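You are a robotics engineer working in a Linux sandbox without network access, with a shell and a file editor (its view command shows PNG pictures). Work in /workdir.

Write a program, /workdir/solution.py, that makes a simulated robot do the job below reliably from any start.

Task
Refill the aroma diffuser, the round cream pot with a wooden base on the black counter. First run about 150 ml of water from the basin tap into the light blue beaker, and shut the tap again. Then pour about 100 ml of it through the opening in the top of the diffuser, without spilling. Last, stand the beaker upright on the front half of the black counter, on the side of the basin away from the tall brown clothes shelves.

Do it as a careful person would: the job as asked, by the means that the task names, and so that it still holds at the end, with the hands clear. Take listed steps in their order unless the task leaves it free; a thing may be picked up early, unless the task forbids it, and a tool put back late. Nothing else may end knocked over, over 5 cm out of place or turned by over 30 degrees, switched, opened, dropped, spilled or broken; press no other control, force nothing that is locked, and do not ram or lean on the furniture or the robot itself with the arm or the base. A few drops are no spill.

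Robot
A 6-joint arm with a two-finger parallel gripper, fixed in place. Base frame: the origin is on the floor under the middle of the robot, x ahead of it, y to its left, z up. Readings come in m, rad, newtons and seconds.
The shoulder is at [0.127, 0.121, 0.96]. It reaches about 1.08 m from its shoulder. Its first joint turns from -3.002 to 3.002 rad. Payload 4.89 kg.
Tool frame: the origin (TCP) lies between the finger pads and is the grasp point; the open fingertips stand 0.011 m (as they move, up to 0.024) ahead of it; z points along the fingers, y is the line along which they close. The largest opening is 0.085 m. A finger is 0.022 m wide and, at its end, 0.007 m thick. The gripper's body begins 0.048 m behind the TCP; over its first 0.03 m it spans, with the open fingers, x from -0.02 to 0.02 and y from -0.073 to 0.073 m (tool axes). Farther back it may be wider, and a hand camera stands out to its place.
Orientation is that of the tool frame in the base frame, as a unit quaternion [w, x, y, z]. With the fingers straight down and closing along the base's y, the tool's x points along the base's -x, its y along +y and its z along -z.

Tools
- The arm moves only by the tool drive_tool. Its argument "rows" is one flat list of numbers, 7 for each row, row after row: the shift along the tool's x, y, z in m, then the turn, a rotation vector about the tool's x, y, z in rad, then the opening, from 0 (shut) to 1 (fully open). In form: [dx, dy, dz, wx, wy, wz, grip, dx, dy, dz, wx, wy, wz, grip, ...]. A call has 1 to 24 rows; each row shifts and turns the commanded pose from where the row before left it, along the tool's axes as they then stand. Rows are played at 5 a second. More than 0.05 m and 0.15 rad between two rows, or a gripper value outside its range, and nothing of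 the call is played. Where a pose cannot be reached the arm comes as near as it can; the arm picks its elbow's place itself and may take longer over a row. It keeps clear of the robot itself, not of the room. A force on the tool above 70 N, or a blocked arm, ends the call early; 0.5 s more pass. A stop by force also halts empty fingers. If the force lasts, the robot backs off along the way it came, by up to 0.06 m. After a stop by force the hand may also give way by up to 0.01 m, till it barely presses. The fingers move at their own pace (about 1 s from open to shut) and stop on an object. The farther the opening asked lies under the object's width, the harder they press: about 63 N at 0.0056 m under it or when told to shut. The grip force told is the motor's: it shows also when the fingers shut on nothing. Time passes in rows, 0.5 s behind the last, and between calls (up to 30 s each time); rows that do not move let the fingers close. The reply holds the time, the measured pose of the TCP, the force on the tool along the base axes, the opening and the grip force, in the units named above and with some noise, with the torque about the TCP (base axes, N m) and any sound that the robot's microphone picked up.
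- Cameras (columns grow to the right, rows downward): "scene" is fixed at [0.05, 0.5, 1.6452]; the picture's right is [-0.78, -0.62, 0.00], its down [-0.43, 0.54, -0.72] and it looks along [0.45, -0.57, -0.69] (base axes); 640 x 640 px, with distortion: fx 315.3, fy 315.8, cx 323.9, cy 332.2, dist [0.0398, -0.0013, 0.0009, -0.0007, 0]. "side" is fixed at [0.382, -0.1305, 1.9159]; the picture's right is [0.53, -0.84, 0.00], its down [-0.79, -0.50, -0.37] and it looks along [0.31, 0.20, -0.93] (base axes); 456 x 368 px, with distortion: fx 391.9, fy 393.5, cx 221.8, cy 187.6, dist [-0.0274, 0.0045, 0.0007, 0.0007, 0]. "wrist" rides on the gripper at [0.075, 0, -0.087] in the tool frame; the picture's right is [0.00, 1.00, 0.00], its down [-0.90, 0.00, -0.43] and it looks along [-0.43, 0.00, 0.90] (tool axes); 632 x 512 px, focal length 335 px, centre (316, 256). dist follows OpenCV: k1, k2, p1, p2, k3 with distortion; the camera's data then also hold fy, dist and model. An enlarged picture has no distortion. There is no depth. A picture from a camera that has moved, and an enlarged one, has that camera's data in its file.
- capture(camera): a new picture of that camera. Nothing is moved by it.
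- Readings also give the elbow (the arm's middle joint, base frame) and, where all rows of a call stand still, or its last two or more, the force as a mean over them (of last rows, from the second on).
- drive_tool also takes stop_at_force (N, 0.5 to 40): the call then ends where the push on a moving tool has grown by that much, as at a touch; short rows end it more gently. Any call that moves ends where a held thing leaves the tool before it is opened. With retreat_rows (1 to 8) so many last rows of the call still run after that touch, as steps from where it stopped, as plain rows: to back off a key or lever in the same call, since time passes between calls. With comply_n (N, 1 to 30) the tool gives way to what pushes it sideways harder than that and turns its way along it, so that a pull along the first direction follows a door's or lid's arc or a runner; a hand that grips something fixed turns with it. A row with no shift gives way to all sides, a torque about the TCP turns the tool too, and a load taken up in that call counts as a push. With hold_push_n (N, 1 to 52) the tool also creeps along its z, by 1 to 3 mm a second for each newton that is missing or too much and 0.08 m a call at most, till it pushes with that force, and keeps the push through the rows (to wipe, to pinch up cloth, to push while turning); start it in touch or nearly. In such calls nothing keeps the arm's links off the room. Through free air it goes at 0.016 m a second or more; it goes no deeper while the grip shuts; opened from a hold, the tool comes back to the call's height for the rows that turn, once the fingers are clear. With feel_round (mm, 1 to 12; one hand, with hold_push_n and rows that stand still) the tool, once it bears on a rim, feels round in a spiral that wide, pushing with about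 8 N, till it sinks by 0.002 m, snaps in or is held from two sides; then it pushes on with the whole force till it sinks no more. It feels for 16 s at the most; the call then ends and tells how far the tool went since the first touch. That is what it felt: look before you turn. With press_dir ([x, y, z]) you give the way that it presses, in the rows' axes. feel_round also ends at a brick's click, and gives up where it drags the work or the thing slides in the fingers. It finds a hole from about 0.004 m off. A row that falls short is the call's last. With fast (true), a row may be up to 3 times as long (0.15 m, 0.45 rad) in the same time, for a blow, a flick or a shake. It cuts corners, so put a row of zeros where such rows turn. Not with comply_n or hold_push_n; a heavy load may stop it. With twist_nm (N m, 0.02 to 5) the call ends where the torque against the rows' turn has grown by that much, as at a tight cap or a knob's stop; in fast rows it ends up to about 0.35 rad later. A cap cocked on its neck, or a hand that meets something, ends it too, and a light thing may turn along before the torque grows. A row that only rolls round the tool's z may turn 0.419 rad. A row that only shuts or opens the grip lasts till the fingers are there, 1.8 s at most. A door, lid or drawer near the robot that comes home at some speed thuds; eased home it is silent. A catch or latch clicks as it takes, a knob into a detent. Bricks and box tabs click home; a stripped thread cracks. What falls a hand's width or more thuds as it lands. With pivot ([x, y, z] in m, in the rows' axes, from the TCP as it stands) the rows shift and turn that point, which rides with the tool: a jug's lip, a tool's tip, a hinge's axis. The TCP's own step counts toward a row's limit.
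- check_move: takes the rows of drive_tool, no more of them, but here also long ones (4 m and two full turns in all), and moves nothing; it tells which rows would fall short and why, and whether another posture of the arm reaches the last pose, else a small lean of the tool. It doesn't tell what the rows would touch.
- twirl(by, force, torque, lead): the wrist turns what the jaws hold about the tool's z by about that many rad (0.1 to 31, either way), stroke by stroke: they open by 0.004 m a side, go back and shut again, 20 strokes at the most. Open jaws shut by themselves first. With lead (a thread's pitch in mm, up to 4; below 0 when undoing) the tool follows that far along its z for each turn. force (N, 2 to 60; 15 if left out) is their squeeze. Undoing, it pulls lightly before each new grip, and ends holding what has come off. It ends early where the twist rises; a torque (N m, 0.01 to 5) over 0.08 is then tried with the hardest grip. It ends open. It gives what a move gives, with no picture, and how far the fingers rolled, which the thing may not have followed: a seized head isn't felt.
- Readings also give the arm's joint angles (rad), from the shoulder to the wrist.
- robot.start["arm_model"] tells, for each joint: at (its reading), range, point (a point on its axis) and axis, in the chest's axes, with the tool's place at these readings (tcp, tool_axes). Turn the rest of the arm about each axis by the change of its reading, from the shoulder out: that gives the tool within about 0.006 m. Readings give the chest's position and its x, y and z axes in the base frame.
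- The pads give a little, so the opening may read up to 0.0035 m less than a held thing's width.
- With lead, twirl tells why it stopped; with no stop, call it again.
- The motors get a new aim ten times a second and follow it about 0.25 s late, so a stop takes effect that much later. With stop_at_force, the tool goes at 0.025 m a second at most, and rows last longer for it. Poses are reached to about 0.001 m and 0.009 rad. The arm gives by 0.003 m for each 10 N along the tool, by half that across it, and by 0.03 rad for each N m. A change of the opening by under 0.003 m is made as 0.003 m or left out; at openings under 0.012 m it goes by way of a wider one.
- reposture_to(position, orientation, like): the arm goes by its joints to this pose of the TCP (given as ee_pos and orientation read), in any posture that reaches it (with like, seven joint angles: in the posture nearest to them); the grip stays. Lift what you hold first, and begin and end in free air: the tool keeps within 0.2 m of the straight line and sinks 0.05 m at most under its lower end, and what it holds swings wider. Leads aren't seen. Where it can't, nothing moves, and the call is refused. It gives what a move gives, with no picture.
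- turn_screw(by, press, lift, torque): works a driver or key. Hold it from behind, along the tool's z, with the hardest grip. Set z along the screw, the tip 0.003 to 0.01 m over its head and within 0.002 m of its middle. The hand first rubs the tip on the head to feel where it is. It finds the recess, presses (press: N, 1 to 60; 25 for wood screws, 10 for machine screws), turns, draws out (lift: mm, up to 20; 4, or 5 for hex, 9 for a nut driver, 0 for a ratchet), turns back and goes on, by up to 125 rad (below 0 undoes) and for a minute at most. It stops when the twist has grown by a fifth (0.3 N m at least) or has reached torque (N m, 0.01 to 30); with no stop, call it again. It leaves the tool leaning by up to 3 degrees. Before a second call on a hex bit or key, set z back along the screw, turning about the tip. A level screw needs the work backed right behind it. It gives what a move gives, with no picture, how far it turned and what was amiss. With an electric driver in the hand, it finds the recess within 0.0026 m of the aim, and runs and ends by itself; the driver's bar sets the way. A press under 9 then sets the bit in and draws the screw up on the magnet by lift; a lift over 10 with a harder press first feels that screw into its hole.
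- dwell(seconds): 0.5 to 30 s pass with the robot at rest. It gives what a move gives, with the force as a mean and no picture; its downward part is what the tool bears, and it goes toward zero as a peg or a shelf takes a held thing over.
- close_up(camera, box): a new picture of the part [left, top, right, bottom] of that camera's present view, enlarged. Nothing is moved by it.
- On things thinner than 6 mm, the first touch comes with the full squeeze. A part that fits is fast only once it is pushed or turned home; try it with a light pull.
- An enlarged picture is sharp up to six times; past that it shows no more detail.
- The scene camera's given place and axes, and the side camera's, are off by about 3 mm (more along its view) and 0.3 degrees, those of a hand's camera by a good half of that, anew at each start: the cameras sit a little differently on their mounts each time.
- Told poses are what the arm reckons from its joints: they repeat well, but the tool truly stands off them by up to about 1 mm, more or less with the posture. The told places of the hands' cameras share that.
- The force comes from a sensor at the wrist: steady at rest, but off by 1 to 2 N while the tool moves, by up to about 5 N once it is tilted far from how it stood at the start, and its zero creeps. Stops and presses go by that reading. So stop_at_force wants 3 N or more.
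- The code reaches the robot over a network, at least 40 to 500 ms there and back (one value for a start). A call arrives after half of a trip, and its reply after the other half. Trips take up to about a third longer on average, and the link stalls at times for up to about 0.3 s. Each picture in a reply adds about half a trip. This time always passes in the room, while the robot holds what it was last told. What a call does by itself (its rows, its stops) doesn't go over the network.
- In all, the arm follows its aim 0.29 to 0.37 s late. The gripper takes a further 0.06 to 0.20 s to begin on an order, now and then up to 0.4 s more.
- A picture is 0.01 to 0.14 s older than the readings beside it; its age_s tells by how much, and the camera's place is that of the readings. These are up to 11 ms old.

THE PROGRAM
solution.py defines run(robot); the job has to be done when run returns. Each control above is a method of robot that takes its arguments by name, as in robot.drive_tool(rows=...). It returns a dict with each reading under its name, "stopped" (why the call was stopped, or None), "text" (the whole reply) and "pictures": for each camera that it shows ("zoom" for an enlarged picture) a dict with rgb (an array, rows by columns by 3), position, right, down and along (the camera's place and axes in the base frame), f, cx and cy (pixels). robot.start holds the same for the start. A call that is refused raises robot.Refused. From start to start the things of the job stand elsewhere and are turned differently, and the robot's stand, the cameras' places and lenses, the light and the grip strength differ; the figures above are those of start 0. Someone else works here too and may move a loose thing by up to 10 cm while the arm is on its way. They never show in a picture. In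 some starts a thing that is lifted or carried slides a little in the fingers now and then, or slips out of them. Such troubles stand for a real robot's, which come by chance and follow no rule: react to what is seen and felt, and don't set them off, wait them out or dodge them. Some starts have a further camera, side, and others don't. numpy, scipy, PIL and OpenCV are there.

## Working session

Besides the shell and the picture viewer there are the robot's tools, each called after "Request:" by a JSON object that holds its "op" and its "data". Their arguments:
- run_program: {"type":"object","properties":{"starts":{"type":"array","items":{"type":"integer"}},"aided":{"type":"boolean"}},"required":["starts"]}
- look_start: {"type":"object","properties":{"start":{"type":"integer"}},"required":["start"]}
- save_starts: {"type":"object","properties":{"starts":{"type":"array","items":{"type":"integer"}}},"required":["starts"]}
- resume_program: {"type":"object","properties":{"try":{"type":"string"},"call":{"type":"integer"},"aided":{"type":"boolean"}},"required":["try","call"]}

Start 0 reads:
clock: 0.0
ee_pos: [0.3868, -0.0278, 1.3331]
orientation: [0.0, 0.0, 1.0, 0.0]
ft_force: [0.0, 0.0, 0.0]
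torque: [0.0, 0.0, 0.0]
grip_width: 0.0851
gripper_force: 0.0
joint angles: [-0.504, -0.314, 0.0, 1.318, 1.004, 1.571, -0.506]
elbow: [-0.0508, 0.07, 1.3639]
chest position: [0.0, -0.0001, 0.96]
chest axes: [[1.0, 0.0, 0.0], [0.0, 1.0, 0.0], [0.0, 0.0, 1.0]]
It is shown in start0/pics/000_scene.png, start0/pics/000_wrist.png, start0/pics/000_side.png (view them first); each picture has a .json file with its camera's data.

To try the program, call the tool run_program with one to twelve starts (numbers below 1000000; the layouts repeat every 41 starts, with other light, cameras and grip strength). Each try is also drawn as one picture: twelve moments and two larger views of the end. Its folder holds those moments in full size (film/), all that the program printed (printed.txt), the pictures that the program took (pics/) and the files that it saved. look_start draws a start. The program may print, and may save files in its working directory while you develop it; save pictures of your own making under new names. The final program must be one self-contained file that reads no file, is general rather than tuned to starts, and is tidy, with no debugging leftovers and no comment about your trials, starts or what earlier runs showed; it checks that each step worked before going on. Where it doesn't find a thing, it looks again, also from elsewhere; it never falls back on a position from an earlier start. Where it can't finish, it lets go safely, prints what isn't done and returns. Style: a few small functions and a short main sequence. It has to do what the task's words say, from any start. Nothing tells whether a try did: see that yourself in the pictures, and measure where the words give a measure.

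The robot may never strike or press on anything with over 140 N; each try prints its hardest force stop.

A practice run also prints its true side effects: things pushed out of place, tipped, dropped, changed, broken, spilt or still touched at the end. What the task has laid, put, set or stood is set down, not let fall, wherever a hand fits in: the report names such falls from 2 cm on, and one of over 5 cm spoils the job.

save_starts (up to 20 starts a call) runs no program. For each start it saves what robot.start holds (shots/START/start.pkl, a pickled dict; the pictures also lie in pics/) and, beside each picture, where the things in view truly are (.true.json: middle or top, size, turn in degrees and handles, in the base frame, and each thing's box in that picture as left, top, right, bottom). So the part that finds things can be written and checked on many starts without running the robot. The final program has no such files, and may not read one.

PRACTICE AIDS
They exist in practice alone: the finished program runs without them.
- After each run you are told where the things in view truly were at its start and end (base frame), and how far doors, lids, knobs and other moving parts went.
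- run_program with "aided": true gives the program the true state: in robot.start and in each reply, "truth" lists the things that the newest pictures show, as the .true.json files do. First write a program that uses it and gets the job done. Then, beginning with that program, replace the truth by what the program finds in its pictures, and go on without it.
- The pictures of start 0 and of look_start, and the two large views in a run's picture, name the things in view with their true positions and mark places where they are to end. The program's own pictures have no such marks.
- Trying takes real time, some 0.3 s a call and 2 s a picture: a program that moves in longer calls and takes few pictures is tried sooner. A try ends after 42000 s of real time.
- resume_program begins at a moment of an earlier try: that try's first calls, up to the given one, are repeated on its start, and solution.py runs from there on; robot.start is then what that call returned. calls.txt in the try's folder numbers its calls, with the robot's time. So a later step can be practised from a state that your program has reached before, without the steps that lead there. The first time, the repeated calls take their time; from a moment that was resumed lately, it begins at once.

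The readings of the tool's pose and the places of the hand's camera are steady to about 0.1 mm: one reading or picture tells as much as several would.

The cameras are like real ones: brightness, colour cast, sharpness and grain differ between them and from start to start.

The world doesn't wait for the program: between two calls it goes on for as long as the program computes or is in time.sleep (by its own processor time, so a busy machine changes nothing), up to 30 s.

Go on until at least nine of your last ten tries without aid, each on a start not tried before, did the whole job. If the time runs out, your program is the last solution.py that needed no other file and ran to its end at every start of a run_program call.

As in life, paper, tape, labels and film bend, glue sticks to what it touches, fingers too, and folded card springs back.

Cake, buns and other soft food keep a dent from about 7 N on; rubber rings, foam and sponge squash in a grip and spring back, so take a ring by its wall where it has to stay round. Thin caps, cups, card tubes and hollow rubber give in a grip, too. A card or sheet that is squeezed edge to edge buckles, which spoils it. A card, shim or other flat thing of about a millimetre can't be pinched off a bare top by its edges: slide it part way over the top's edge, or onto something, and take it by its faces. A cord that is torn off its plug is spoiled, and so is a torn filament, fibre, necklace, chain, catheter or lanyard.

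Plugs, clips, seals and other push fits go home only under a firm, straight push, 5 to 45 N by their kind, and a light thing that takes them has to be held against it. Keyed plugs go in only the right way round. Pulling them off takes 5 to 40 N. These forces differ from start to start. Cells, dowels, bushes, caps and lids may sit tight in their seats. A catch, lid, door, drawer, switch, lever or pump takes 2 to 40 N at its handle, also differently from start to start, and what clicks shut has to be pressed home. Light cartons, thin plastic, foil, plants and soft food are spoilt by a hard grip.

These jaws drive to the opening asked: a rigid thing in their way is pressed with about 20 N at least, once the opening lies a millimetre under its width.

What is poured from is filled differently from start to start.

```bash
cd /workdir; ls -laR . | head -50; cat start0/pics/*.json; nproc; free -g; python3 -c "import cv2, numpy, scipy; print(cv2.__version__, numpy.__version__, scipy.__version__)"
```

```text
.:
total 16
drwxr-xr-x  4 agent agent 4096 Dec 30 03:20 .
drwxr-xr-x 22 root  root  4096 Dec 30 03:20 ..
drwxr-xr-x  2 agent agent 4096 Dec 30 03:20 pics
drwxr-xr-x  3 agent agent 4096 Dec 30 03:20 start0

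./pics:
total 8
drwxr-xr-x 2 agent agent 4096 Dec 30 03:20 .
drwxr-xr-x 4 agent agent 4096 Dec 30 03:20 ..

./start0:
total 12
drwxr-xr-x 3 agent agent 4096 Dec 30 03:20 .
drwxr-xr-x 4 agent agent 4096 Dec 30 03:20 ..
drwxr-xr-x 2 agent agent 4096 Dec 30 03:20 pics

./start0/pics:
total 1200
drwxr-xr-x 2 agent agent   4096 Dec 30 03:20 .
drwxr-xr-x 3 agent agent   4096 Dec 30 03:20 ..
-rw-r--r-- 1 agent agent    272 Jan  1  1970 000_scene.json
-rw-r--r-- 1 agent agent 511499 Jan  1  1970 000_scene.png
-rw-r--r-- 1 agent agent    275 Jan  1  1970 000_side.json
-rw-r--r-- 1 agent agent 245080 Jan  1  1970 000_side.png
-rw-r--r-- 1 agent agent    196 Jan  1  1970 000_wrist.json
-rw-r--r-- 1 agent agent 447838 Jan  1  1970 000_wrist.png
{"position": [0.05, 0.5, 1.6452], "right": [-0.7837, -0.6212, 0.0], "down": [-0.4285, 0.5406, -0.724], "along": [0.4497, -0.5674, -0.6898], "f": 315.3, "cx": 323.9, "cy": 332.2, "fy": 315.8, "dist": [0.0398, -0.0013, 0.0009, -0.0007, 0], "model": "radial", "age_s": 0.031}{"position": [0.382, -0.1305, 1.9159], "right": [0.5348, -0.845, 0.0], "down": [-0.7856, -0.4972, -0.3683], "along": [0.3112, 0.1969, -0.9297], "f": 391.9, "cx": 221.8, "cy": 187.6, "fy": 393.5, "dist": [-0.0274, 0.0045, 0.0007, 0.0007, 0], "model": "radial", "age_s": 0.038}{"position": [0.3116, -0.0287, 1.4194], "right": [-0.0019, 1.0, -0.0005], "down": [0.9029, 0.002, 0.4299], "along": [0.4299, 0.0004, -0.9029], "f": 334.6, "cx": 316.0, "cy": 256.0, "age_s": 0.038}2
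               total        used        free      shared  buff/cache   available
Mem:               3           0           3           0           0           3
Swap:              0           0           0
4.12.0 2.3.5 1.16.1
```

View /workdir/start0/pics/000_scene.png

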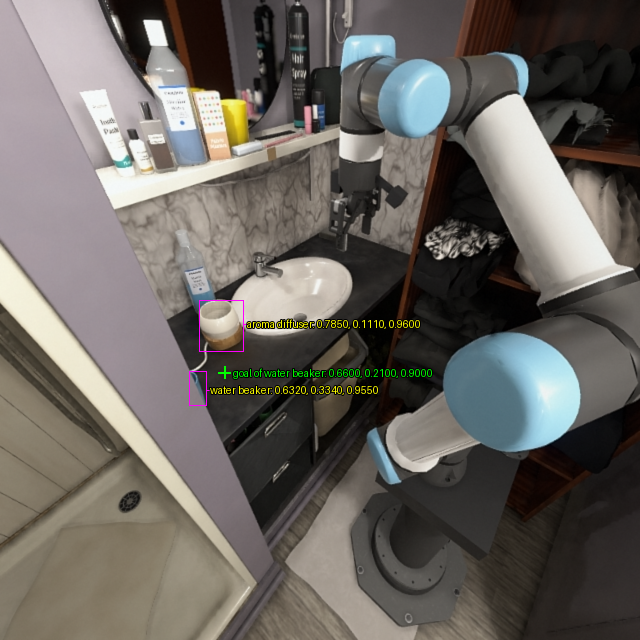

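View /workdir/start0/pics/000_wrist.png

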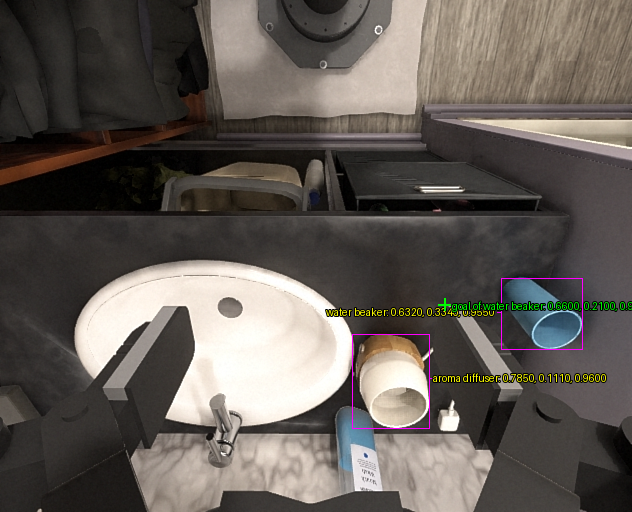

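View /workdir/start0/pics/000_side.png

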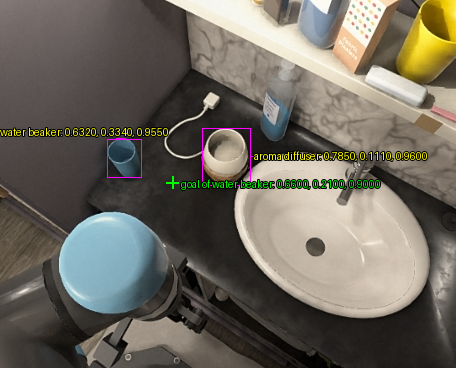

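Request:
{"op": "save_starts", "data": {"starts": [0,1,2,3,4,5,6,7,8,9,10,11,12,13,14,15,16,17,18,19]}}

```text
shots/0: start.pkl, pics/000_scene.true.json, pics/000_wrist.true.json, pics/000_side.true.json
shots/1: start.pkl, pics/000_scene.true.json, pics/000_wrist.true.json, pics/000_side.true.json
shots/2: start.pkl, pics/000_scene.true.json, pics/000_wrist.true.json, pics/000_side.true.json
shots/3: start.pkl, pics/000_scene.true.json, pics/000_wrist.true.json, pics/000_side.true.json
shots/4: start.pkl, pics/000_scene.true.json, pics/000_wrist.true.json, pics/000_side.true.json
shots/5: start.pkl, pics/000_scene.true.json, pics/000_wrist.true.json, pics/000_side.true.json
shots/6: start.pkl, pics/000_scene.true.json, pics/000_wrist.true.json, pics/000_side.true.json
shots/7: start.pkl, pics/000_scene.true.json, pics/000_wrist.true.json, pics/000_side.true.json
shots/8: start.pkl, pics/000_scene.true.json, pics/000_wrist.true.json, pics/000_side.true.json
shots/9: start.pkl, pics/000_scene.true.json, pics/000_wrist.true.json, pics/000_side.true.json
shots/10: start.pkl, pics/000_scene.true.json, pics/000_wrist.true.json, pics/000_side.true.json
shots/11: start.pkl, pics/000_scene.true.json, pics/000_wrist.true.json, pics/000_side.true.json
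shots/12: start.pkl, pics/000_scene.true.json, pics/000_wrist.true.json, pics/000_side.true.json
shots/13: start.pkl, pics/000_scene.true.json, pics/000_wrist.true.json, pics/000_side.true.json
shots/14: start.pkl, pics/000_scene.true.json, pics/000_wrist.true.json, pics/000_side.true.json
shots/15: start.pkl, pics/000_scene.true.json, pics/000_wrist.true.json, pics/000_side.true.json
shots/16: start.pkl, pics/000_scene.true.json, pics/000_wrist.true.json, pics/000_side.true.json
shots/17: start.pkl, pics/000_scene.true.json, pics/000_wrist.true.json, pics/000_side.true.json
shots/18: start.pkl, pics/000_scene.true.json, pics/000_wrist.true.json, pics/000_side.true.json
shots/19: start.pkl, pics/000_scene.true.json, pics/000_wrist.true.json, pics/000_side.true.json
```

```bash
cd /workdir; ls shots/0 shots/0/pics; cat shots/0/pics/*.true.json; python3 -c "
import pickle, numpy as np
s=pickle.load(open('shots/0/start.pkl','rb'))
for k,v in s.items():
    if k=='pictures':
        for c,p in v.items():
            print(c,{a:(b if a!='rgb' else b.shape) for a,b in p.items()})
    else: print(k,':',v)
"
```

```text
shots/0:
pics
start.pkl

shots/0/pics:
000_scene.json
000_scene.png
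000_scene.true.json
000_side.json
000_side.png
000_side.true.json
000_wrist.json
000_wrist.png
000_wrist.true.json
{"time_s": 0.0, "things": [{"name": "water beaker", "centre": [0.632, 0.334, 0.955], "size": [0.072, 0.07, 0.11], "yaw": 6.0, "tilt": 0, "foot_top_z": [0.9, 1.01], "box": [189, 371, 206, 405]}, {"name": "aroma diffuser", "centre": [0.785, 0.111, 0.96], "size": [0.119, 0.117, 0.12], "yaw": -13.0, "tilt": 0, "foot_top_z": [0.9, 1.02], "box": [199, 300, 243, 351]}, {"name": "black basin top", "top": [0.66, 0.21, 0.9], "size": [0.26, 0.28], "yaw": -90.0}]}{"time_s": 0.0, "things": [{"name": "water beaker", "centre": [0.632, 0.334, 0.955], "size": [0.072, 0.07, 0.11], "yaw": 6.0, "tilt": 0, "foot_top_z": [0.9, 1.01], "box": [107, 139, 141, 177]}, {"name": "aroma diffuser", "centre": [0.785, 0.111, 0.96], "size": [0.119, 0.117, 0.12], "yaw": -13.0, "tilt": 0, "foot_top_z": [0.9, 1.02], "box": [202, 128, 250, 185]}, {"name": "black basin top", "top": [0.66, 0.21, 0.9], "size": [0.26, 0.28], "yaw": -90.0}]}{"time_s": 0.0, "things": [{"name": "water beaker", "centre": [0.632, 0.334, 0.955], "size": [0.072, 0.07, 0.11], "yaw": 6.0, "tilt": 0, "foot_top_z": [0.9, 1.01], "box": [501, 278, 582, 349]}, {"name": "aroma diffuser", "centre": [0.785, 0.111, 0.96], "size": [0.119, 0.117, 0.12], "yaw": -13.0, "tilt": 0, "foot_top_z": [0.9, 1.02], "box": [352, 334, 429, 428]}, {"name": "black basin top", "top": [0.66, 0.21, 0.9], "size": [0.26, 0.28], "yaw": -90.0}]}stopped : None
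text : clock: 0.0
ee_pos: [0.3868, -0.0278, 1.3331]
orientation: [0.0, 0.0, 1.0, 0.0]
ft_force: [0.0, 0.0, 0.0]
torque: [0.0, 0.0, 0.0]
grip_width: 0.0851
gripper_force: 0.0
joint angles: [-0.504, -0.314, 0.0, 1.318, 1.004, 1.571, -0.506]
elbow: [-0.0508, 0.07, 1.3639]
chest position: [0.0, -0.0001, 0.96]
chest axes: [[1.0, 0.0, 0.0], [0.0, 1.0, 0.0], [0.0, 0.0, 1.0]]
clock : 0.0
ee_pos : [0.3868, -0.0278, 1.3331]
orientation : [0.0, 0.0, 1.0, 0.0]
ft_force : [0.0, 0.0, 0.0]
torque : [0.0, 0.0, 0.0]
grip_width : 0.0851
gripper_force : 0.0
joint angles : [-0.504, -0.314, 0.0, 1.318, 1.004, 1.571, -0.506]
elbow : [-0.0508, 0.07, 1.3639]
chest position : [0.0, -0.0001, 0.96]
chest axes : [[1.0, 0.0, 0.0], [0.0, 1.0, 0.0], [0.0, 0.0, 1.0]]
scene {'position': array([0.05  , 0.5   , 1.6452]), 'right': array([-0.7837, -0.6212,  0.    ]), 'down': array([-0.4285,  0.5406, -0.724 ]), 'along': array([ 0.4497, -0.5674, -0.6898]), 'f': 315.3, 'cx': 323.9, 'cy': 332.2, 'fy': 315.8, 'dist': array([ 0.0398, -0.0013,  0.0009, -0.0007,  0.    ]), 'model': 'radial', 'age_s': 0.031, 'rgb': (640, 640, 3)}
wrist {'position': array([ 0.3116, -0.0287,  1.4194]), 'right': array([-1.9e-03,  1.0e+00, -5.0e-04]), 'down': array([0.9029, 0.002 , 0.4299]), 'along': array([ 4.299e-01,  4.000e-04, -9.029e-01]), 'f': 334.6, 'cx': 316.0, 'cy': 256.0, 'age_s': 0.038, 'rgb': (512, 632, 3)}
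side {'position': array([ 0.382 , -0.1305,  1.9159]), 'right': array([ 0.5348, -0.845 ,  0.    ]), 'down': array([-0.7856, -0.4972, -0.3683]), 'along': array([ 0.3112,  0.1969, -0.9297]), 'f': 391.9, 'cx': 221.8, 'cy': 187.6, 'fy': 393.5, 'dist': array([-0.0274,  0.0045,  0.0007,  0.0007,  0.    ]), 'model': 'radial', 'age_s': 0.038, 'rgb': (368, 456, 3)}
arm_model : {'at': [-0.50527, -0.31398, 0.0, 1.3172, 1.00409, 1.57062, -0.50545], 'range': [[-2.96706, 2.96706], [-1.65806, 1.95477], [0.0, 0.0], [0.03491, 2.86234], [-1.15192, 4.76475], [-2.96706, 2.96706], [-3.05433, 3.05433]], 'point': [[0.06, 0.0, 0.0], [0.1268, 0.1208, 0.0], [0.1268, 0.1208, 0.0], [-0.0515, 0.0696, 0.4042], [0.2378, -0.0903, 0.6149], [0.2993, 0.0208, 0.6149], [0.3869, -0.0276, 0.515]], 'axis': [[0.0, 0.0, 1.0], [0.484, 0.8751, 0.0], [0.0, 0.0, 0.0], [0.484, 0.8751, 0.0], [-0.484, -0.8751, 0.0], [-0.8751, 0.484, -0.0007], [0.0007, -0.0002, -1.0]], 'slides': [False, False, False, False, False, False, False], 'tcp': [0.387, -0.0277, 0.3729], 'tool_axes': [[-1.0, -0.0003, -0.0007], [-0.0003, 1.0, -0.0002], [0.0007, -0.0002, -1.0]]}
```

Request:
{"op": "save_starts", "data": {"starts": [20,21,22,23,24,25,26,27,28,29,30,31,32,33,34,35,36,37,38,39]}}

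```text
shots/20: start.pkl, pics/000_scene.true.json, pics/000_wrist.true.json, pics/000_side.true.json
shots/21: start.pkl, pics/000_scene.true.json, pics/000_wrist.true.json, pics/000_side.true.json
shots/22: start.pkl, pics/000_scene.true.json, pics/000_wrist.true.json, pics/000_side.true.json
shots/23: start.pkl, pics/000_scene.true.json, pics/000_wrist.true.json, pics/000_side.true.json
shots/24: start.pkl, pics/000_scene.true.json, pics/000_wrist.true.json, pics/000_side.true.json
shots/25: start.pkl, pics/000_scene.true.json, pics/000_wrist.true.json, pics/000_side.true.json
shots/26: start.pkl, pics/000_scene.true.json, pics/000_wrist.true.json, pics/000_side.true.json
shots/27: start.pkl, pics/000_scene.true.json, pics/000_wrist.true.json, pics/000_side.true.json
shots/28: start.pkl, pics/000_scene.true.json, pics/000_wrist.true.json, pics/000_side.true.json
shots/29: start.pkl, pics/000_scene.true.json, pics/000_wrist.true.json, pics/000_side.true.json
shots/30: start.pkl, pics/000_scene.true.json, pics/000_wrist.true.json, pics/000_side.true.json
shots/31: start.pkl, pics/000_scene.true.json, pics/000_wrist.true.json, pics/000_side.true.json
shots/32: start.pkl, pics/000_scene.true.json, pics/000_wrist.true.json, pics/000_side.true.json
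shots/33: start.pkl, pics/000_scene.true.json, pics/000_wrist.true.json, pics/000_side.true.json
shots/34: start.pkl, pics/000_scene.true.json, pics/000_wrist.true.json, pics/000_side.true.json
shots/35: start.pkl, pics/000_scene.true.json, pics/000_wrist.true.json, pics/000_side.true.json
shots/36: start.pkl, pics/000_scene.true.json, pics/000_wrist.true.json, pics/000_side.true.json
shots/37: start.pkl, pics/000_scene.true.json, pics/000_wrist.true.json, pics/000_side.true.json
shots/38: start.pkl, pics/000_scene.true.json, pics/000_wrist.true.json, pics/000_side.true.json
shots/39: start.pkl, pics/000_scene.true.json, pics/000_wrist.true.json, pics/000_side.true.json
```

Request:
{"op": "save_starts", "data": {"starts": [40,41,42,43,82,123]}}

```text
shots/40: start.pkl, pics/000_scene.true.json, pics/000_wrist.true.json, pics/000_side.true.json
shots/41: start.pkl, pics/000_scene.true.json, pics/000_wrist.true.json, pics/000_side.true.json
shots/42: start.pkl, pics/000_scene.true.json, pics/000_wrist.true.json, pics/000_side.true.json
shots/43: start.pkl, pics/000_scene.true.json, pics/000_wrist.true.json, pics/000_side.true.json
shots/82: start.pkl, pics/000_scene.true.json, pics/000_wrist.true.json, pics/000_side.true.json
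shots/123: start.pkl, pics/000_scene.true.json, pics/000_wrist.true.json, pics/000_side.true.json
```

```bash
cd /workdir; python3 -c "
import pickle, numpy as np, json, glob, os
for i in sorted(int(d) for d in os.listdir('shots')):
    s=pickle.load(open(f'shots/{i}/start.pkl','rb'))
    th={}
    for f in glob.glob(f'shots/{i}/pics/*.true.json'):
        for t in json.load(open(f))['things']: th[t['name']]=t
    b=th.get('water beaker',{}); d=th.get('aroma diffuser',{}); g=th.get('black basin top',{})
    print(i, list(s['pictures']), s['ee_pos'], 'B',b.get('centre'),b.get('size'),'D',d.get('centre'),d.get('size'),d.get('yaw'),'G',g.get('top'),g.get('size'),g.get('yaw'), [k for k in th if k not in ('water beaker','aroma diffuser','black basin top')], s['chest position'])
"
```

```text
0 ['scene', 'wrist', 'side'] [0.3868, -0.0278, 1.3331] B [0.632, 0.334, 0.955] [0.072, 0.07, 0.11] D [0.785, 0.111, 0.96] [0.119, 0.117, 0.12] -13.0 G [0.66, 0.21, 0.9] [0.26, 0.28] -90.0 [] [0.0, -0.0001, 0.96]
1 ['scene', 'wrist', 'side'] [0.373, -0.1073, 1.3019] B [0.527, 0.347, 0.955] [0.072, 0.07, 0.11] D [0.679, 0.3, 0.96] [0.119, 0.117, 0.12] -116.0 G [0.56, 0.21, 0.9] [0.26, 0.28] -90.0 ['tissue packet', 'plaster box'] [-0.0002, 0.0001, 0.96]
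2 ['scene', 'wrist', 'side'] [0.3538, -0.16, 1.3117] B [0.569, 0.224, 0.955] [0.072, 0.07, 0.11] D [0.75, 0.147, 0.96] [0.119, 0.117, 0.12] 76.0 G [0.61, 0.21, 0.9] [0.26, 0.28] -90.0 ['crumpled trousers', 'crumpled t-shirt'] [-0.0, 0.0, 0.96]
3 ['scene', 'wrist', 'side'] [0.3468, 0.1746, 1.3576] B [0.49, 0.299, 0.955] [0.072, 0.07, 0.11] D [0.677, 0.184, 0.96] [0.119, 0.117, 0.12] -148.0 G [0.61, 0.21, 0.9] [0.26, 0.28] -90.0 [] [0.0, -0.0001, 0.9601]
4 ['scene', 'wrist', 'side'] [0.379, -0.0857, 1.346] B [0.541, 0.175, 0.955] [0.072, 0.07, 0.11] D [0.742, 0.09, 0.96] [0.119, 0.117, 0.12] -143.0 G [0.61, 0.16, 0.9] [0.26, 0.28] -90.0 ['tissue packet'] [0.0, 0.0, 0.96]
5 ['scene', 'wrist', 'side'] [0.3721, -0.1104, 1.3567] B [0.482, 0.309, 0.955] [0.072, 0.07, 0.11] D [0.673, 0.228, 0.96] [0.119, 0.117, 0.12] 170.0 G [0.61, 0.21, 0.9] [0.26, 0.28] -90.0 ['tissue packet'] [-0.0001, 0.0001, 0.9601]
6 ['scene', 'wrist', 'side'] [0.3755, -0.0976, 1.3502] B [0.566, 0.293, 0.955] [0.072, 0.07, 0.11] D [0.728, 0.187, 0.96] [0.119, 0.117, 0.12] -2.0 G [0.61, 0.26, 0.9] [0.26, 0.28] -90.0 ['tissue packet'] [0.0002, -0.0, 0.96]
7 ['scene', 'wrist', 'side'] [0.4363, -0.29, 1.2308] B [0.515, 0.266, 0.955] [0.072, 0.07, 0.11] D [0.668, 0.151, 0.96] [0.119, 0.117, 0.12] -3.0 G [0.56, 0.21, 0.9] [0.26, 0.28] -90.0 ['toothbrush', 'crumpled trousers', 'patterned t-shirt', 'tissue packet', 'tooth mug'] [0.0, 0.0001, 0.9601]
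8 ['scene', 'wrist', 'side'] [0.2576, 0.2894, 1.2783] B [0.467, 0.268, 0.955] [0.072, 0.07, 0.11] D [0.688, 0.217, 0.96] [0.119, 0.117, 0.12] -76.0 G [0.61, 0.21, 0.9] [0.26, 0.28] -90.0 [] [-0.0, 0.0, 0.96]
9 ['scene', 'wrist', 'side'] [0.3866, 0.0305, 1.3085] B [0.434, 0.216, 0.955] [0.072, 0.07, 0.11] D [0.635, 0.059, 0.96] [0.119, 0.117, 0.12] -46.0 G [0.56, 0.16, 0.9] [0.26, 0.28] -90.0 ['aftershave bottle', 'aroma diffuser mist button', 'travel shampoo bottle', 'plaster box', 'tissue packet'] [0.0002, -0.0, 0.96]
10 ['scene', 'wrist', 'side'] [0.3645, 0.1328, 1.308] B [0.613, 0.304, 0.955] [0.072, 0.07, 0.11] D [0.524, 0.12, 0.96] [0.119, 0.117, 0.12] -81.0 G [0.61, 0.21, 0.9] [0.26, 0.28] -90.0 ['aroma diffuser mist button'] [-0.0001, -0.0, 0.96]
11 ['scene', 'wrist', 'side'] [0.2615, 0.2867, 1.3329] B [0.751, 0.287, 0.955] [0.072, 0.07, 0.11] D [0.532, 0.361, 0.96] [0.119, 0.117, 0.12] -97.0 G [0.61, 0.26, 0.9] [0.26, 0.28] -90.0 [] [0.0001, 0.0001, 0.96]
12 ['scene', 'wrist', 'side'] [0.4335, -0.0119, 1.3057] B [0.549, 0.328, 0.955] [0.072, 0.07, 0.11] D [0.558, 0.188, 0.96] [0.119, 0.117, 0.12] 103.0 G None None None ['aroma diffuser plug', 'tissue packet', 'aroma diffuser cord', 'plaster box', 'aftershave bottle', 'micellar water bottle'] [0.0001, -0.0001, 0.9601]
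13 ['scene', 'wrist', 'side'] [0.4511, -0.1455, 1.2709] B [0.556, 0.125, 0.955] [0.072, 0.07, 0.11] D [0.702, 0.313, 0.96] [0.119, 0.117, 0.12] 1.0 G [0.61, 0.26, 0.9] [0.26, 0.28] -90.0 ['tissue packet', 'toothbrush', 'plaster box', 'crumpled trousers', 'patterned t-shirt', 'tooth mug'] [-0.0001, -0.0, 0.9599]
14 ['scene', 'wrist', 'side'] [0.3748, 0.1, 1.3361] B [0.594, 0.291, 0.955] [0.072, 0.07, 0.11] D [0.757, 0.153, 0.96] [0.119, 0.117, 0.12] 74.0 G [0.66, 0.21, 0.9] [0.26, 0.28] -90.0 [] [-0.0002, -0.0001, 0.9599]
15 ['scene', 'wrist', 'side'] [0.4428, -0.1697, 1.2605] B [0.525, 0.33, 0.955] [0.072, 0.07, 0.11] D [0.617, 0.196, 0.96] [0.119, 0.117, 0.12] -11.0 G [0.61, 0.21, 0.9] [0.26, 0.28] -90.0 ['tissue packet', 'toothbrush', 'plaster box', 'crumpled trousers'] [0.0, -0.0001, 0.96]
16 ['scene', 'wrist', 'side'] [0.3482, -0.1706, 1.3531] B [0.527, 0.046, 0.955] [0.072, 0.07, 0.11] D [0.748, 0.21, 0.96] [0.119, 0.117, 0.12] -117.0 G [0.61, 0.16, 0.9] [0.26, 0.28] -90.0 [] [-0.0001, 0.0, 0.96]
17 ['scene', 'wrist', 'side'] [0.4672, 0.0791, 1.2574] B [0.583, 0.309, 0.955] [0.072, 0.07, 0.11] D [0.593, 0.094, 0.96] [0.119, 0.117, 0.12] 12.0 G [0.61, 0.21, 0.9] [0.26, 0.28] -90.0 ['aroma diffuser mist button', 'aftershave bottle', 'travel shampoo bottle', 'plaster box', 'aroma diffuser cord', 'tissue packet', 'micellar water bottle', 'toothpaste tube'] [-0.0001, -0.0, 0.9601]
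18 ['scene', 'wrist', 'side'] [0.3456, 0.1758, 1.3413] B [0.569, 0.07, 0.955] [0.072, 0.07, 0.11] D [0.63, 0.299, 0.96] [0.119, 0.117, 0.12] 156.0 G [0.66, 0.21, 0.9] [0.26, 0.28] -90.0 [] [-0.0001, -0.0001, 0.9601]
19 ['scene', 'wrist', 'side'] [0.2835, 0.265, 1.2666] B [0.584, 0.221, 0.955] [0.072, 0.07, 0.11] D [0.722, 0.212, 0.96] [0.119, 0.117, 0.12] 110.0 G [0.61, 0.16, 0.9] [0.26, 0.28] -90.0 [] [-0.0001, -0.0, 0.96]
20 ['scene', 'wrist', 'side'] [0.3826, -0.0671, 1.3419] B [0.673, 0.131, 0.955] [0.072, 0.07, 0.11] D [0.618, 0.301, 0.96] [0.119, 0.117, 0.12] -119.0 G [0.56, 0.21, 0.9] [0.26, 0.28] -90.0 ['tissue packet', 'plaster box', 'aftershave bottle', 'micellar water bottle'] [0.0002, -0.0001, 0.9599]
21 ['scene', 'wrist', 'side'] [0.4344, 0.0967, 1.3164] B [0.431, 0.146, 0.955] [0.072, 0.07, 0.11] D [0.704, 0.173, 0.96] [0.119, 0.117, 0.12] 2.0 G [0.56, 0.21, 0.9] [0.26, 0.28] -90.0 ['aftershave bottle', 'travel shampoo bottle', 'plaster box', 'micellar water bottle', 'toothpaste tube', 'tissue packet'] [-0.0001, 0.0, 0.9598]
22 ['scene', 'wrist', 'side'] [0.4174, -0.2259, 1.2567] B [0.466, 0.211, 0.955] [0.072, 0.07, 0.11] D [0.674, 0.151, 0.96] [0.119, 0.117, 0.12] 165.0 G [0.56, 0.16, 0.9] [0.26, 0.28] -90.0 ['tissue packet', 'toothbrush', 'plaster box', 'tooth mug'] [-0.0, -0.0001, 0.9599]
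23 ['scene', 'wrist', 'side'] [0.4744, -0.0033, 1.2611] B [0.483, 0.09, 0.955] [0.072, 0.07, 0.11] D [0.694, 0.281, 0.96] [0.119, 0.117, 0.12] -21.0 G [0.61, 0.21, 0.9] [0.26, 0.28] -90.0 ['tissue packet', 'plaster box', 'aftershave bottle', 'travel shampoo bottle', 'micellar water bottle', 'aroma diffuser mist button'] [-0.0002, 0.0001, 0.9598]
24 ['scene', 'wrist', 'side'] [0.388, 0.0134, 1.2981] B [0.571, 0.214, 0.955] [0.072, 0.07, 0.11] D [0.71, 0.209, 0.96] [0.119, 0.117, 0.12] -105.0 G [0.66, 0.21, 0.9] [0.26, 0.28] -90.0 [] [-0.0001, -0.0002, 0.96]
25 ['scene', 'wrist', 'side'] [0.3403, 0.186, 1.3075] B [0.564, 0.264, 0.955] [0.072, 0.07, 0.11] D [0.74, 0.107, 0.96] [0.119, 0.117, 0.12] -178.0 G [0.61, 0.16, 0.9] [0.26, 0.28] -90.0 [] [0.0, -0.0001, 0.9599]
26 ['scene', 'wrist', 'side'] [0.4327, -0.1937, 1.2632] B [0.543, 0.257, 0.955] [0.072, 0.07, 0.11] D [0.69, 0.23, 0.96] [0.119, 0.117, 0.12] -30.0 G [0.61, 0.21, 0.9] [0.26, 0.28] -90.0 ['tissue packet', 'toothbrush', 'crumpled trousers', 'patterned t-shirt', 'plaster box'] [-0.0, -0.0001, 0.96]
27 ['scene', 'wrist', 'side'] [0.36, -0.1451, 1.3006] B [0.471, 0.295, 0.955] [0.072, 0.07, 0.11] D [0.641, 0.273, 0.96] [0.119, 0.117, 0.12] 11.0 G [0.56, 0.21, 0.9] [0.26, 0.28] -90.0 ['tissue packet', 'plaster box', 'toothbrush'] [-0.0001, -0.0, 0.96]
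28 ['scene', 'wrist', 'side'] [0.3102, 0.2329, 1.3035] B [0.547, 0.233, 0.955] [0.072, 0.07, 0.11] D [0.652, 0.045, 0.96] [0.119, 0.117, 0.12] 94.0 G [0.66, 0.16, 0.9] [0.26, 0.28] -90.0 [] [-0.0001, 0.0, 0.9601]
29 ['scene', 'wrist', 'side'] [0.4157, 0.1995, 1.2934] B [0.695, 0.248, 0.955] [0.072, 0.07, 0.11] D [0.516, 0.276, 0.96] [0.119, 0.117, 0.12] -71.0 G [0.61, 0.21, 0.9] [0.26, 0.28] -90.0 ['aroma diffuser mist button'] [-0.0001, -0.0001, 0.9599]
30 ['scene', 'wrist', 'side'] [0.3434, -0.1808, 1.2842] B [0.503, 0.081, 0.955] [0.072, 0.07, 0.11] D [0.675, 0.193, 0.96] [0.119, 0.117, 0.12] -95.0 G [0.61, 0.21, 0.9] [0.26, 0.28] -90.0 ['crumpled trousers', 'patterned t-shirt', 'crumpled t-shirt'] [0.0001, 0.0001, 0.96]
31 ['scene', 'wrist', 'side'] [0.4686, 0.1128, 1.2628] B [0.541, 0.083, 0.955] [0.072, 0.07, 0.11] D [0.678, 0.311, 0.96] [0.119, 0.117, 0.12] -129.0 G [0.61, 0.21, 0.9] [0.26, 0.28] -90.0 ['aftershave bottle', 'travel shampoo bottle', 'plaster box', 'toothpaste tube'] [0.0001, -0.0001, 0.96]
32 ['scene', 'wrist', 'side'] [0.446, 0.1619, 1.2638] B [0.546, 0.159, 0.955] [0.072, 0.07, 0.11] D [0.494, 0.321, 0.96] [0.119, 0.117, 0.12] -117.0 G [0.56, 0.21, 0.9] [0.26, 0.28] -90.0 ['aftershave bottle', 'travel shampoo bottle', 'toothpaste tube', 'shower hose', 'aroma diffuser cord', 'plaster box', 'micellar water bottle'] [0.0002, -0.0001, 0.96]
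33 ['scene', 'wrist', 'side'] [0.283, -0.265, 1.3591] B [0.503, 0.273, 0.955] [0.072, 0.07, 0.11] D [0.752, 0.117, 0.96] [0.119, 0.117, 0.12] -121.0 G [0.61, 0.21, 0.9] [0.26, 0.28] -90.0 ['crumpled t-shirt', 'patterned t-shirt', 'crumpled trousers', 'crumpled hoodie', 'crumpled sweatshirt'] [0.0, -0.0, 0.9602]
34 ['scene', 'wrist', 'side'] [0.3706, -0.1158, 1.3031] B [0.532, 0.264, 0.955] [0.072, 0.07, 0.11] D [0.753, 0.27, 0.96] [0.119, 0.117, 0.12] 125.0 G [0.66, 0.21, 0.9] [0.26, 0.28] -90.0 [] [0.0001, 0.0001, 0.9601]
35 ['scene', 'wrist', 'side'] [0.2951, 0.2522, 1.2788] B [0.541, 0.286, 0.955] [0.072, 0.07, 0.11] D [0.705, 0.247, 0.96] [0.119, 0.117, 0.12] -6.0 G None None None [] [0.0, 0.0002, 0.9601]
36 ['scene', 'wrist', 'side'] [0.4312, -0.1969, 1.2583] B [0.556, 0.398, 0.955] [0.072, 0.07, 0.11] D [0.791, 0.269, 0.96] [0.119, 0.117, 0.12] -154.0 G [0.66, 0.26, 0.9] [0.26, 0.28] -90.0 ['crumpled trousers', 'patterned t-shirt', 'crumpled hoodie', 'crumpled t-shirt'] [0.0001, 0.0001, 0.9601]
37 ['scene', 'wrist', 'side'] [0.3881, -0.019, 1.3313] B [0.592, 0.048, 0.955] [0.072, 0.07, 0.11] D [0.669, 0.19, 0.96] [0.119, 0.117, 0.12] -143.0 G [0.61, 0.16, 0.9] [0.26, 0.28] -90.0 [] [0.0001, -0.0001, 0.96]
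38 ['scene', 'wrist', 'side'] [0.4202, -0.2203, 1.2687] B [0.523, 0.307, 0.955] [0.072, 0.07, 0.11] D [0.728, 0.108, 0.96] [0.119, 0.117, 0.12] 175.0 G [0.61, 0.21, 0.9] [0.26, 0.28] -90.0 ['crumpled trousers', 'patterned t-shirt', 'tissue packet', 'toothbrush', 'crumpled t-shirt'] [0.0, -0.0, 0.96]
39 ['scene', 'wrist', 'side'] [0.2977, 0.2488, 1.3202] B [0.5, 0.182, 0.955] [0.072, 0.07, 0.11] D [0.585, 0.33, 0.96] [0.119, 0.117, 0.12] -27.0 G [0.61, 0.26, 0.9] [0.26, 0.28] -90.0 [] [-0.0, 0.0, 0.96]
40 ['scene', 'wrist', 'side'] [0.4663, -0.0868, 1.2647] B [0.633, 0.224, 0.955] [0.072, 0.07, 0.11] D [0.757, 0.274, 0.96] [0.119, 0.117, 0.12] 1.0 G [0.66, 0.26, 0.9] [0.26, 0.28] -90.0 ['tissue packet', 'plaster box'] [0.0003, 0.0, 0.96]
41 ['scene', 'wrist', 'side'] [0.4962, -0.0375, 1.2614] B [0.632, 0.334, 0.955] [0.072, 0.07, 0.11] D [0.785, 0.111, 0.96] [0.119, 0.117, 0.12] -13.0 G [0.66, 0.21, 0.9] [0.26, 0.28] -90.0 ['tissue packet', 'plaster box', 'aroma diffuser mist button', 'aftershave bottle'] [-0.0001, 0.0001, 0.96]
42 ['scene', 'wrist', 'side'] [0.3889, 0.0064, 1.3341] B [0.527, 0.347, 0.955] [0.072, 0.07, 0.11] D [0.679, 0.3, 0.96] [0.119, 0.117, 0.12] -116.0 G [0.56, 0.21, 0.9] [0.26, 0.28] -90.0 ['tissue packet', 'plaster box', 'aftershave bottle', 'micellar water bottle', 'travel shampoo bottle'] [-0.0002, -0.0001, 0.96]
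43 ['scene', 'wrist', 'side'] [0.3882, 0.0051, 1.3403] B [0.569, 0.224, 0.955] [0.072, 0.07, 0.11] D [0.75, 0.147, 0.96] [0.119, 0.117, 0.12] 76.0 G [0.61, 0.21, 0.9] [0.26, 0.28] -90.0 [] [-0.0, -0.0001, 0.9599]
82 ['scene', 'wrist', 'side'] [0.47, -0.0909, 1.2881] B [0.632, 0.334, 0.955] [0.072, 0.07, 0.11] D [0.785, 0.111, 0.96] [0.119, 0.117, 0.12] -13.0 G [0.66, 0.21, 0.9] [0.26, 0.28] -90.0 ['tissue packet', 'plaster box'] [0.0, -0.0001, 0.9599]
123 ['scene', 'wrist', 'side'] [0.3495, -0.1685, 1.324] B [0.632, 0.334, 0.955] [0.072, 0.07, 0.11] D [0.785, 0.111, 0.96] [0.119, 0.117, 0.12] -13.0 G [0.66, 0.21, 0.9] [0.26, 0.28] -90.0 ['crumpled t-shirt', 'crumpled trousers', 'patterned t-shirt'] [-0.0001, -0.0002, 0.9599]
```

```bash
cd /workdir; mkdir -p view; cat > mont.py <<'E'
import sys, cv2, numpy as np
def mont(files, out, cols=4, w=480, labels=None):
    ims=[]
    for k,f in enumerate(files):
        im=cv2.imread(f) if isinstance(f,str) else f
        h=int(im.shape[0]*w/im.shape[1]); im=cv2.resize(im,(w,h),interpolation=cv2.INTER_AREA if im.shape[1]>w else cv2.INTER_CUBIC)
        cv2.putText(im,str(labels[k]) if labels else (f[-30:] if isinstance(f,str) else str(k)),(4,16),0,0.5,(0,255,255),1)
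        ims.append(im)
    H=max(i.shape[0] for i in ims)
    ims=[np.pad(i,((0,H-i.shape[0]),(0,0),(0,0))) for i in ims]
    while len(ims)%cols: ims.append(np.zeros_like(ims[0]))
    cv2.imwrite(out,np.vstack([np.hstack(ims[r:r+cols]) for r in range(0,len(ims),cols)]))
if __name__=='__main__':
    mont(sys.argv[4:],sys.argv[1],int(sys.argv[2]),int(sys.argv[3]))
E
python3 mont.py view/a.png 4 480 $(for i in 1 2 3 4 5 7 8 9 10 11 12 13; do echo shots/$i/pics/000_wrist.png; done)
python3 mont.py view/b.png 4 480 $(for i in 1 2 3 4 5 7 8 9 10 11 12 13; do echo shots/$i/pics/000_side.png; done)
python3 mont.py view/c.png 4 480 $(for i in 1 2 3 4 5 7 8 9 10 11 12 13; do echo shots/$i/pics/000_scene.png; done)
python3 -c "
import pickle, numpy as np, json, glob, os
seen={}
for i in sorted(int(d) for d in os.listdir('shots')):
    th={}
    for f in glob.glob(f'shots/{i}/pics/*.true.json'):
        for t in json.load(open(f))['things']: th[t['name']]=t
    for k,t in th.items():
        if k in ('water beaker','aroma diffuser','black basin top') or 'crump' in k or 'patt' in k: continue
        if seen.get(k,0)<3: print(i,t); seen[k]=seen.get(k,0)+1
"
```

```text
1 {'name': 'tissue packet', 'centre': [0.753, -0.163, 1.397], 'size': [0.096, 0.032, 0.02], 'yaw': -89.0, 'tilt': 0, 'foot_top_z': [1.387, 1.407], 'box': [461, 217, 494, 230]}
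1 {'name': 'plaster box', 'centre': [0.768, -0.076, 1.457], 'size': [0.055, 0.03, 0.14], 'yaw': -112.0, 'tilt': 0, 'foot_top_z': [1.387, 1.527]}
4 {'name': 'tissue packet', 'centre': [0.803, -0.213, 1.397], 'size': [0.096, 0.032, 0.02], 'yaw': -89.0, 'tilt': 0, 'foot_top_z': [1.387, 1.407], 'box': [435, 229, 477, 241]}
5 {'name': 'tissue packet', 'centre': [0.803, -0.163, 1.397], 'size': [0.096, 0.032, 0.02], 'yaw': -89.0, 'tilt': 0, 'foot_top_z': [1.387, 1.407], 'box': [331, 192, 359, 201]}
7 {'name': 'toothbrush', 'centre': [0.755, -0.318, 1.395], 'size': [0.18, 0.013, 0.017], 'yaw': -86.0, 'tilt': 0, 'foot_top_z': [1.387, 1.404]}
7 {'name': 'tooth mug', 'centre': [0.815, -0.178, 1.44], 'size': [0.088, 0.086, 0.105], 'yaw': -90.0, 'tilt': 0, 'foot_top_z': [1.387, 1.492], 'box': [396, 52, 421, 89]}
9 {'name': 'aftershave bottle', 'centre': [0.78, 0.026, 1.454], 'size': [0.048, 0.028, 0.135], 'yaw': -110.0, 'tilt': 0, 'foot_top_z': [1.387, 1.522], 'box': [319, 90, 324, 146]}
9 {'name': 'aroma diffuser mist button', 'centre': [0.572, 0.036, 0.924], 'handles': [[0.57, 0.035, 0.924]], 'moves': 'slides', 'axis': [0.72, 0.7, 0.0], 'now': -0.0, 'shut_open': [0.0, 0.003]}
9 {'name': 'travel shampoo bottle', 'centre': [0.8, 0.063, 1.431], 'size': [0.031, 0.031, 0.088], 'yaw': -90.0, 'tilt': 0, 'foot_top_z': [1.387, 1.475]}
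9 {'name': 'plaster box', 'centre': [0.768, -0.126, 1.457], 'size': [0.055, 0.03, 0.14], 'yaw': -112.0, 'tilt': 0, 'foot_top_z': [1.387, 1.527], 'box': [354, 63, 385, 140]}
10 {'name': 'aroma diffuser mist button', 'centre': [0.459, 0.138, 0.924], 'handles': [[0.456, 0.137, 0.924]], 'moves': 'slides', 'axis': [0.99, 0.16, 0.0], 'now': -0.0, 'shut_open': [0.0, 0.003], 'box': [376, 410, 383, 417]}
12 {'name': 'aroma diffuser plug', 'centre': [0.514, 0.107, 0.921], 'size': [0.036, 0.04, 0.043], 'yaw': -88.0, 'tilt': 9, 'foot_top_z': [0.897, 0.946], 'box': [384, 345, 398, 361]}
12 {'name': 'aroma diffuser cord', 'centre': [0.423, 0.123, 0.914], 'corners': [[0.483, 0.106, 0.928], [0.503, 0.175, 0.912], [0.364, 0.126, 0.906], [0.374, 0.082, 0.916]], 'top_z': 0.928, 'box': [373, 359, 417, 394]}
12 {'name': 'plaster box', 'centre': [0.818, -0.076, 1.457], 'size': [0.055, 0.03, 0.14], 'yaw': -112.0, 'tilt': 0, 'foot_top_z': [1.387, 1.527], 'box': [421, 110, 460, 175]}
12 {'name': 'aftershave bottle', 'centre': [0.83, 0.076, 1.454], 'size': [0.048, 0.028, 0.135], 'yaw': -110.0, 'tilt': 0, 'foot_top_z': [1.387, 1.522], 'box': [376, 116, 400, 178]}
12 {'name': 'micellar water bottle', 'centre': [0.84, -0.004, 1.514], 'size': [0.079, 0.056, 0.255], 'yaw': -115.0, 'tilt': 0, 'foot_top_z': [1.387, 1.642], 'box': [393, 43, 442, 177]}
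13 {'name': 'toothbrush', 'centre': [0.805, -0.268, 1.395], 'size': [0.18, 0.013, 0.017], 'yaw': -86.0, 'tilt': 0, 'foot_top_z': [1.387, 1.404], 'box': [304, 143, 344, 160]}
13 {'name': 'tooth mug', 'centre': [0.865, -0.128, 1.44], 'size': [0.088, 0.086, 0.105], 'yaw': -90.0, 'tilt': 0, 'foot_top_z': [1.387, 1.492], 'box': [264, 112, 290, 162]}
15 {'name': 'toothbrush', 'centre': [0.805, -0.318, 1.395], 'size': [0.18, 0.013, 0.017], 'yaw': -86.0, 'tilt': 0, 'foot_top_z': [1.387, 1.404]}
17 {'name': 'aroma diffuser mist button', 'centre': [0.578, 0.028, 0.924], 'handles': [[0.578, 0.026, 0.924]], 'moves': 'slides', 'axis': [-0.2, 0.98, 0.0], 'now': -0.0, 'shut_open': [0.0, 0.003]}
17 {'name': 'aftershave bottle', 'centre': [0.83, 0.076, 1.454], 'size': [0.048, 0.028, 0.135], 'yaw': -110.0, 'tilt': 0, 'foot_top_z': [1.387, 1.522], 'box': [292, 163, 310, 217]}
17 {'name': 'travel shampoo bottle', 'centre': [0.85, 0.113, 1.431], 'size': [0.031, 0.031, 0.088], 'yaw': -90.0, 'tilt': 0, 'foot_top_z': [1.387, 1.475], 'box': [280, 183, 293, 218]}
17 {'name': 'aroma diffuser cord', 'centre': [0.69, 0.218, 0.912], 'corners': [[0.847, 0.25, 0.93], [0.847, 0.25, 0.93], [0.569, 0.179, 0.905], [0.582, 0.149, 0.912]], 'top_z': 0.93, 'box': [282, 377, 326, 400]}
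17 {'name': 'micellar water bottle', 'centre': [0.84, -0.004, 1.514], 'size': [0.079, 0.056, 0.255], 'yaw': -115.0, 'tilt': 0, 'foot_top_z': [1.387, 1.642], 'box': [308, 109, 336, 216]}
17 {'name': 'toothpaste tube', 'centre': [0.87, 0.15, 1.462], 'size': [0.049, 0.036, 0.15], 'yaw': -80.0, 'tilt': 0, 'foot_top_z': [1.387, 1.537], 'box': [260, 154, 279, 218]}
20 {'name': 'micellar water bottle', 'centre': [0.79, -0.004, 1.514], 'size': [0.079, 0.056, 0.255], 'yaw': -115.0, 'tilt': 0, 'foot_top_z': [1.387, 1.642]}
21 {'name': 'travel shampoo bottle', 'centre': [0.8, 0.113, 1.431], 'size': [0.031, 0.031, 0.088], 'yaw': -90.0, 'tilt': 0, 'foot_top_z': [1.387, 1.475], 'box': [306, 195, 319, 234]}
21 {'name': 'toothpaste tube', 'centre': [0.82, 0.15, 1.462], 'size': [0.049, 0.036, 0.15], 'yaw': -80.0, 'tilt': 0, 'foot_top_z': [1.387, 1.537], 'box': [296, 163, 303, 233]}
22 {'name': 'tooth mug', 'centre': [0.815, -0.228, 1.44], 'size': [0.088, 0.086, 0.105], 'yaw': -90.0, 'tilt': 0, 'foot_top_z': [1.387, 1.492]}
31 {'name': 'toothpaste tube', 'centre': [0.87, 0.15, 1.462], 'size': [0.049, 0.036, 0.15], 'yaw': -80.0, 'tilt': 0, 'foot_top_z': [1.387, 1.537], 'box': [361, 175, 378, 236]}
32 {'name': 'shower hose', 'centre': [0.648, 0.526, 1.217], 'corners': [[0.732, 0.544, 1.187], [0.732, 0.546, 1.093], [0.612, 0.524, 1.849], [0.612, 0.516, 1.522]], 'top_z': 1.849, 'box': [209, -5, 282, 369]}
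32 {'name': 'aroma diffuser cord', 'centre': [0.672, 0.305, 0.913], 'corners': [[0.8, 0.25, 0.933], [0.61, 0.344, 0.905], [0.544, 0.295, 0.912], [0.8, 0.25, 0.933]], 'top_z': 0.934}
```

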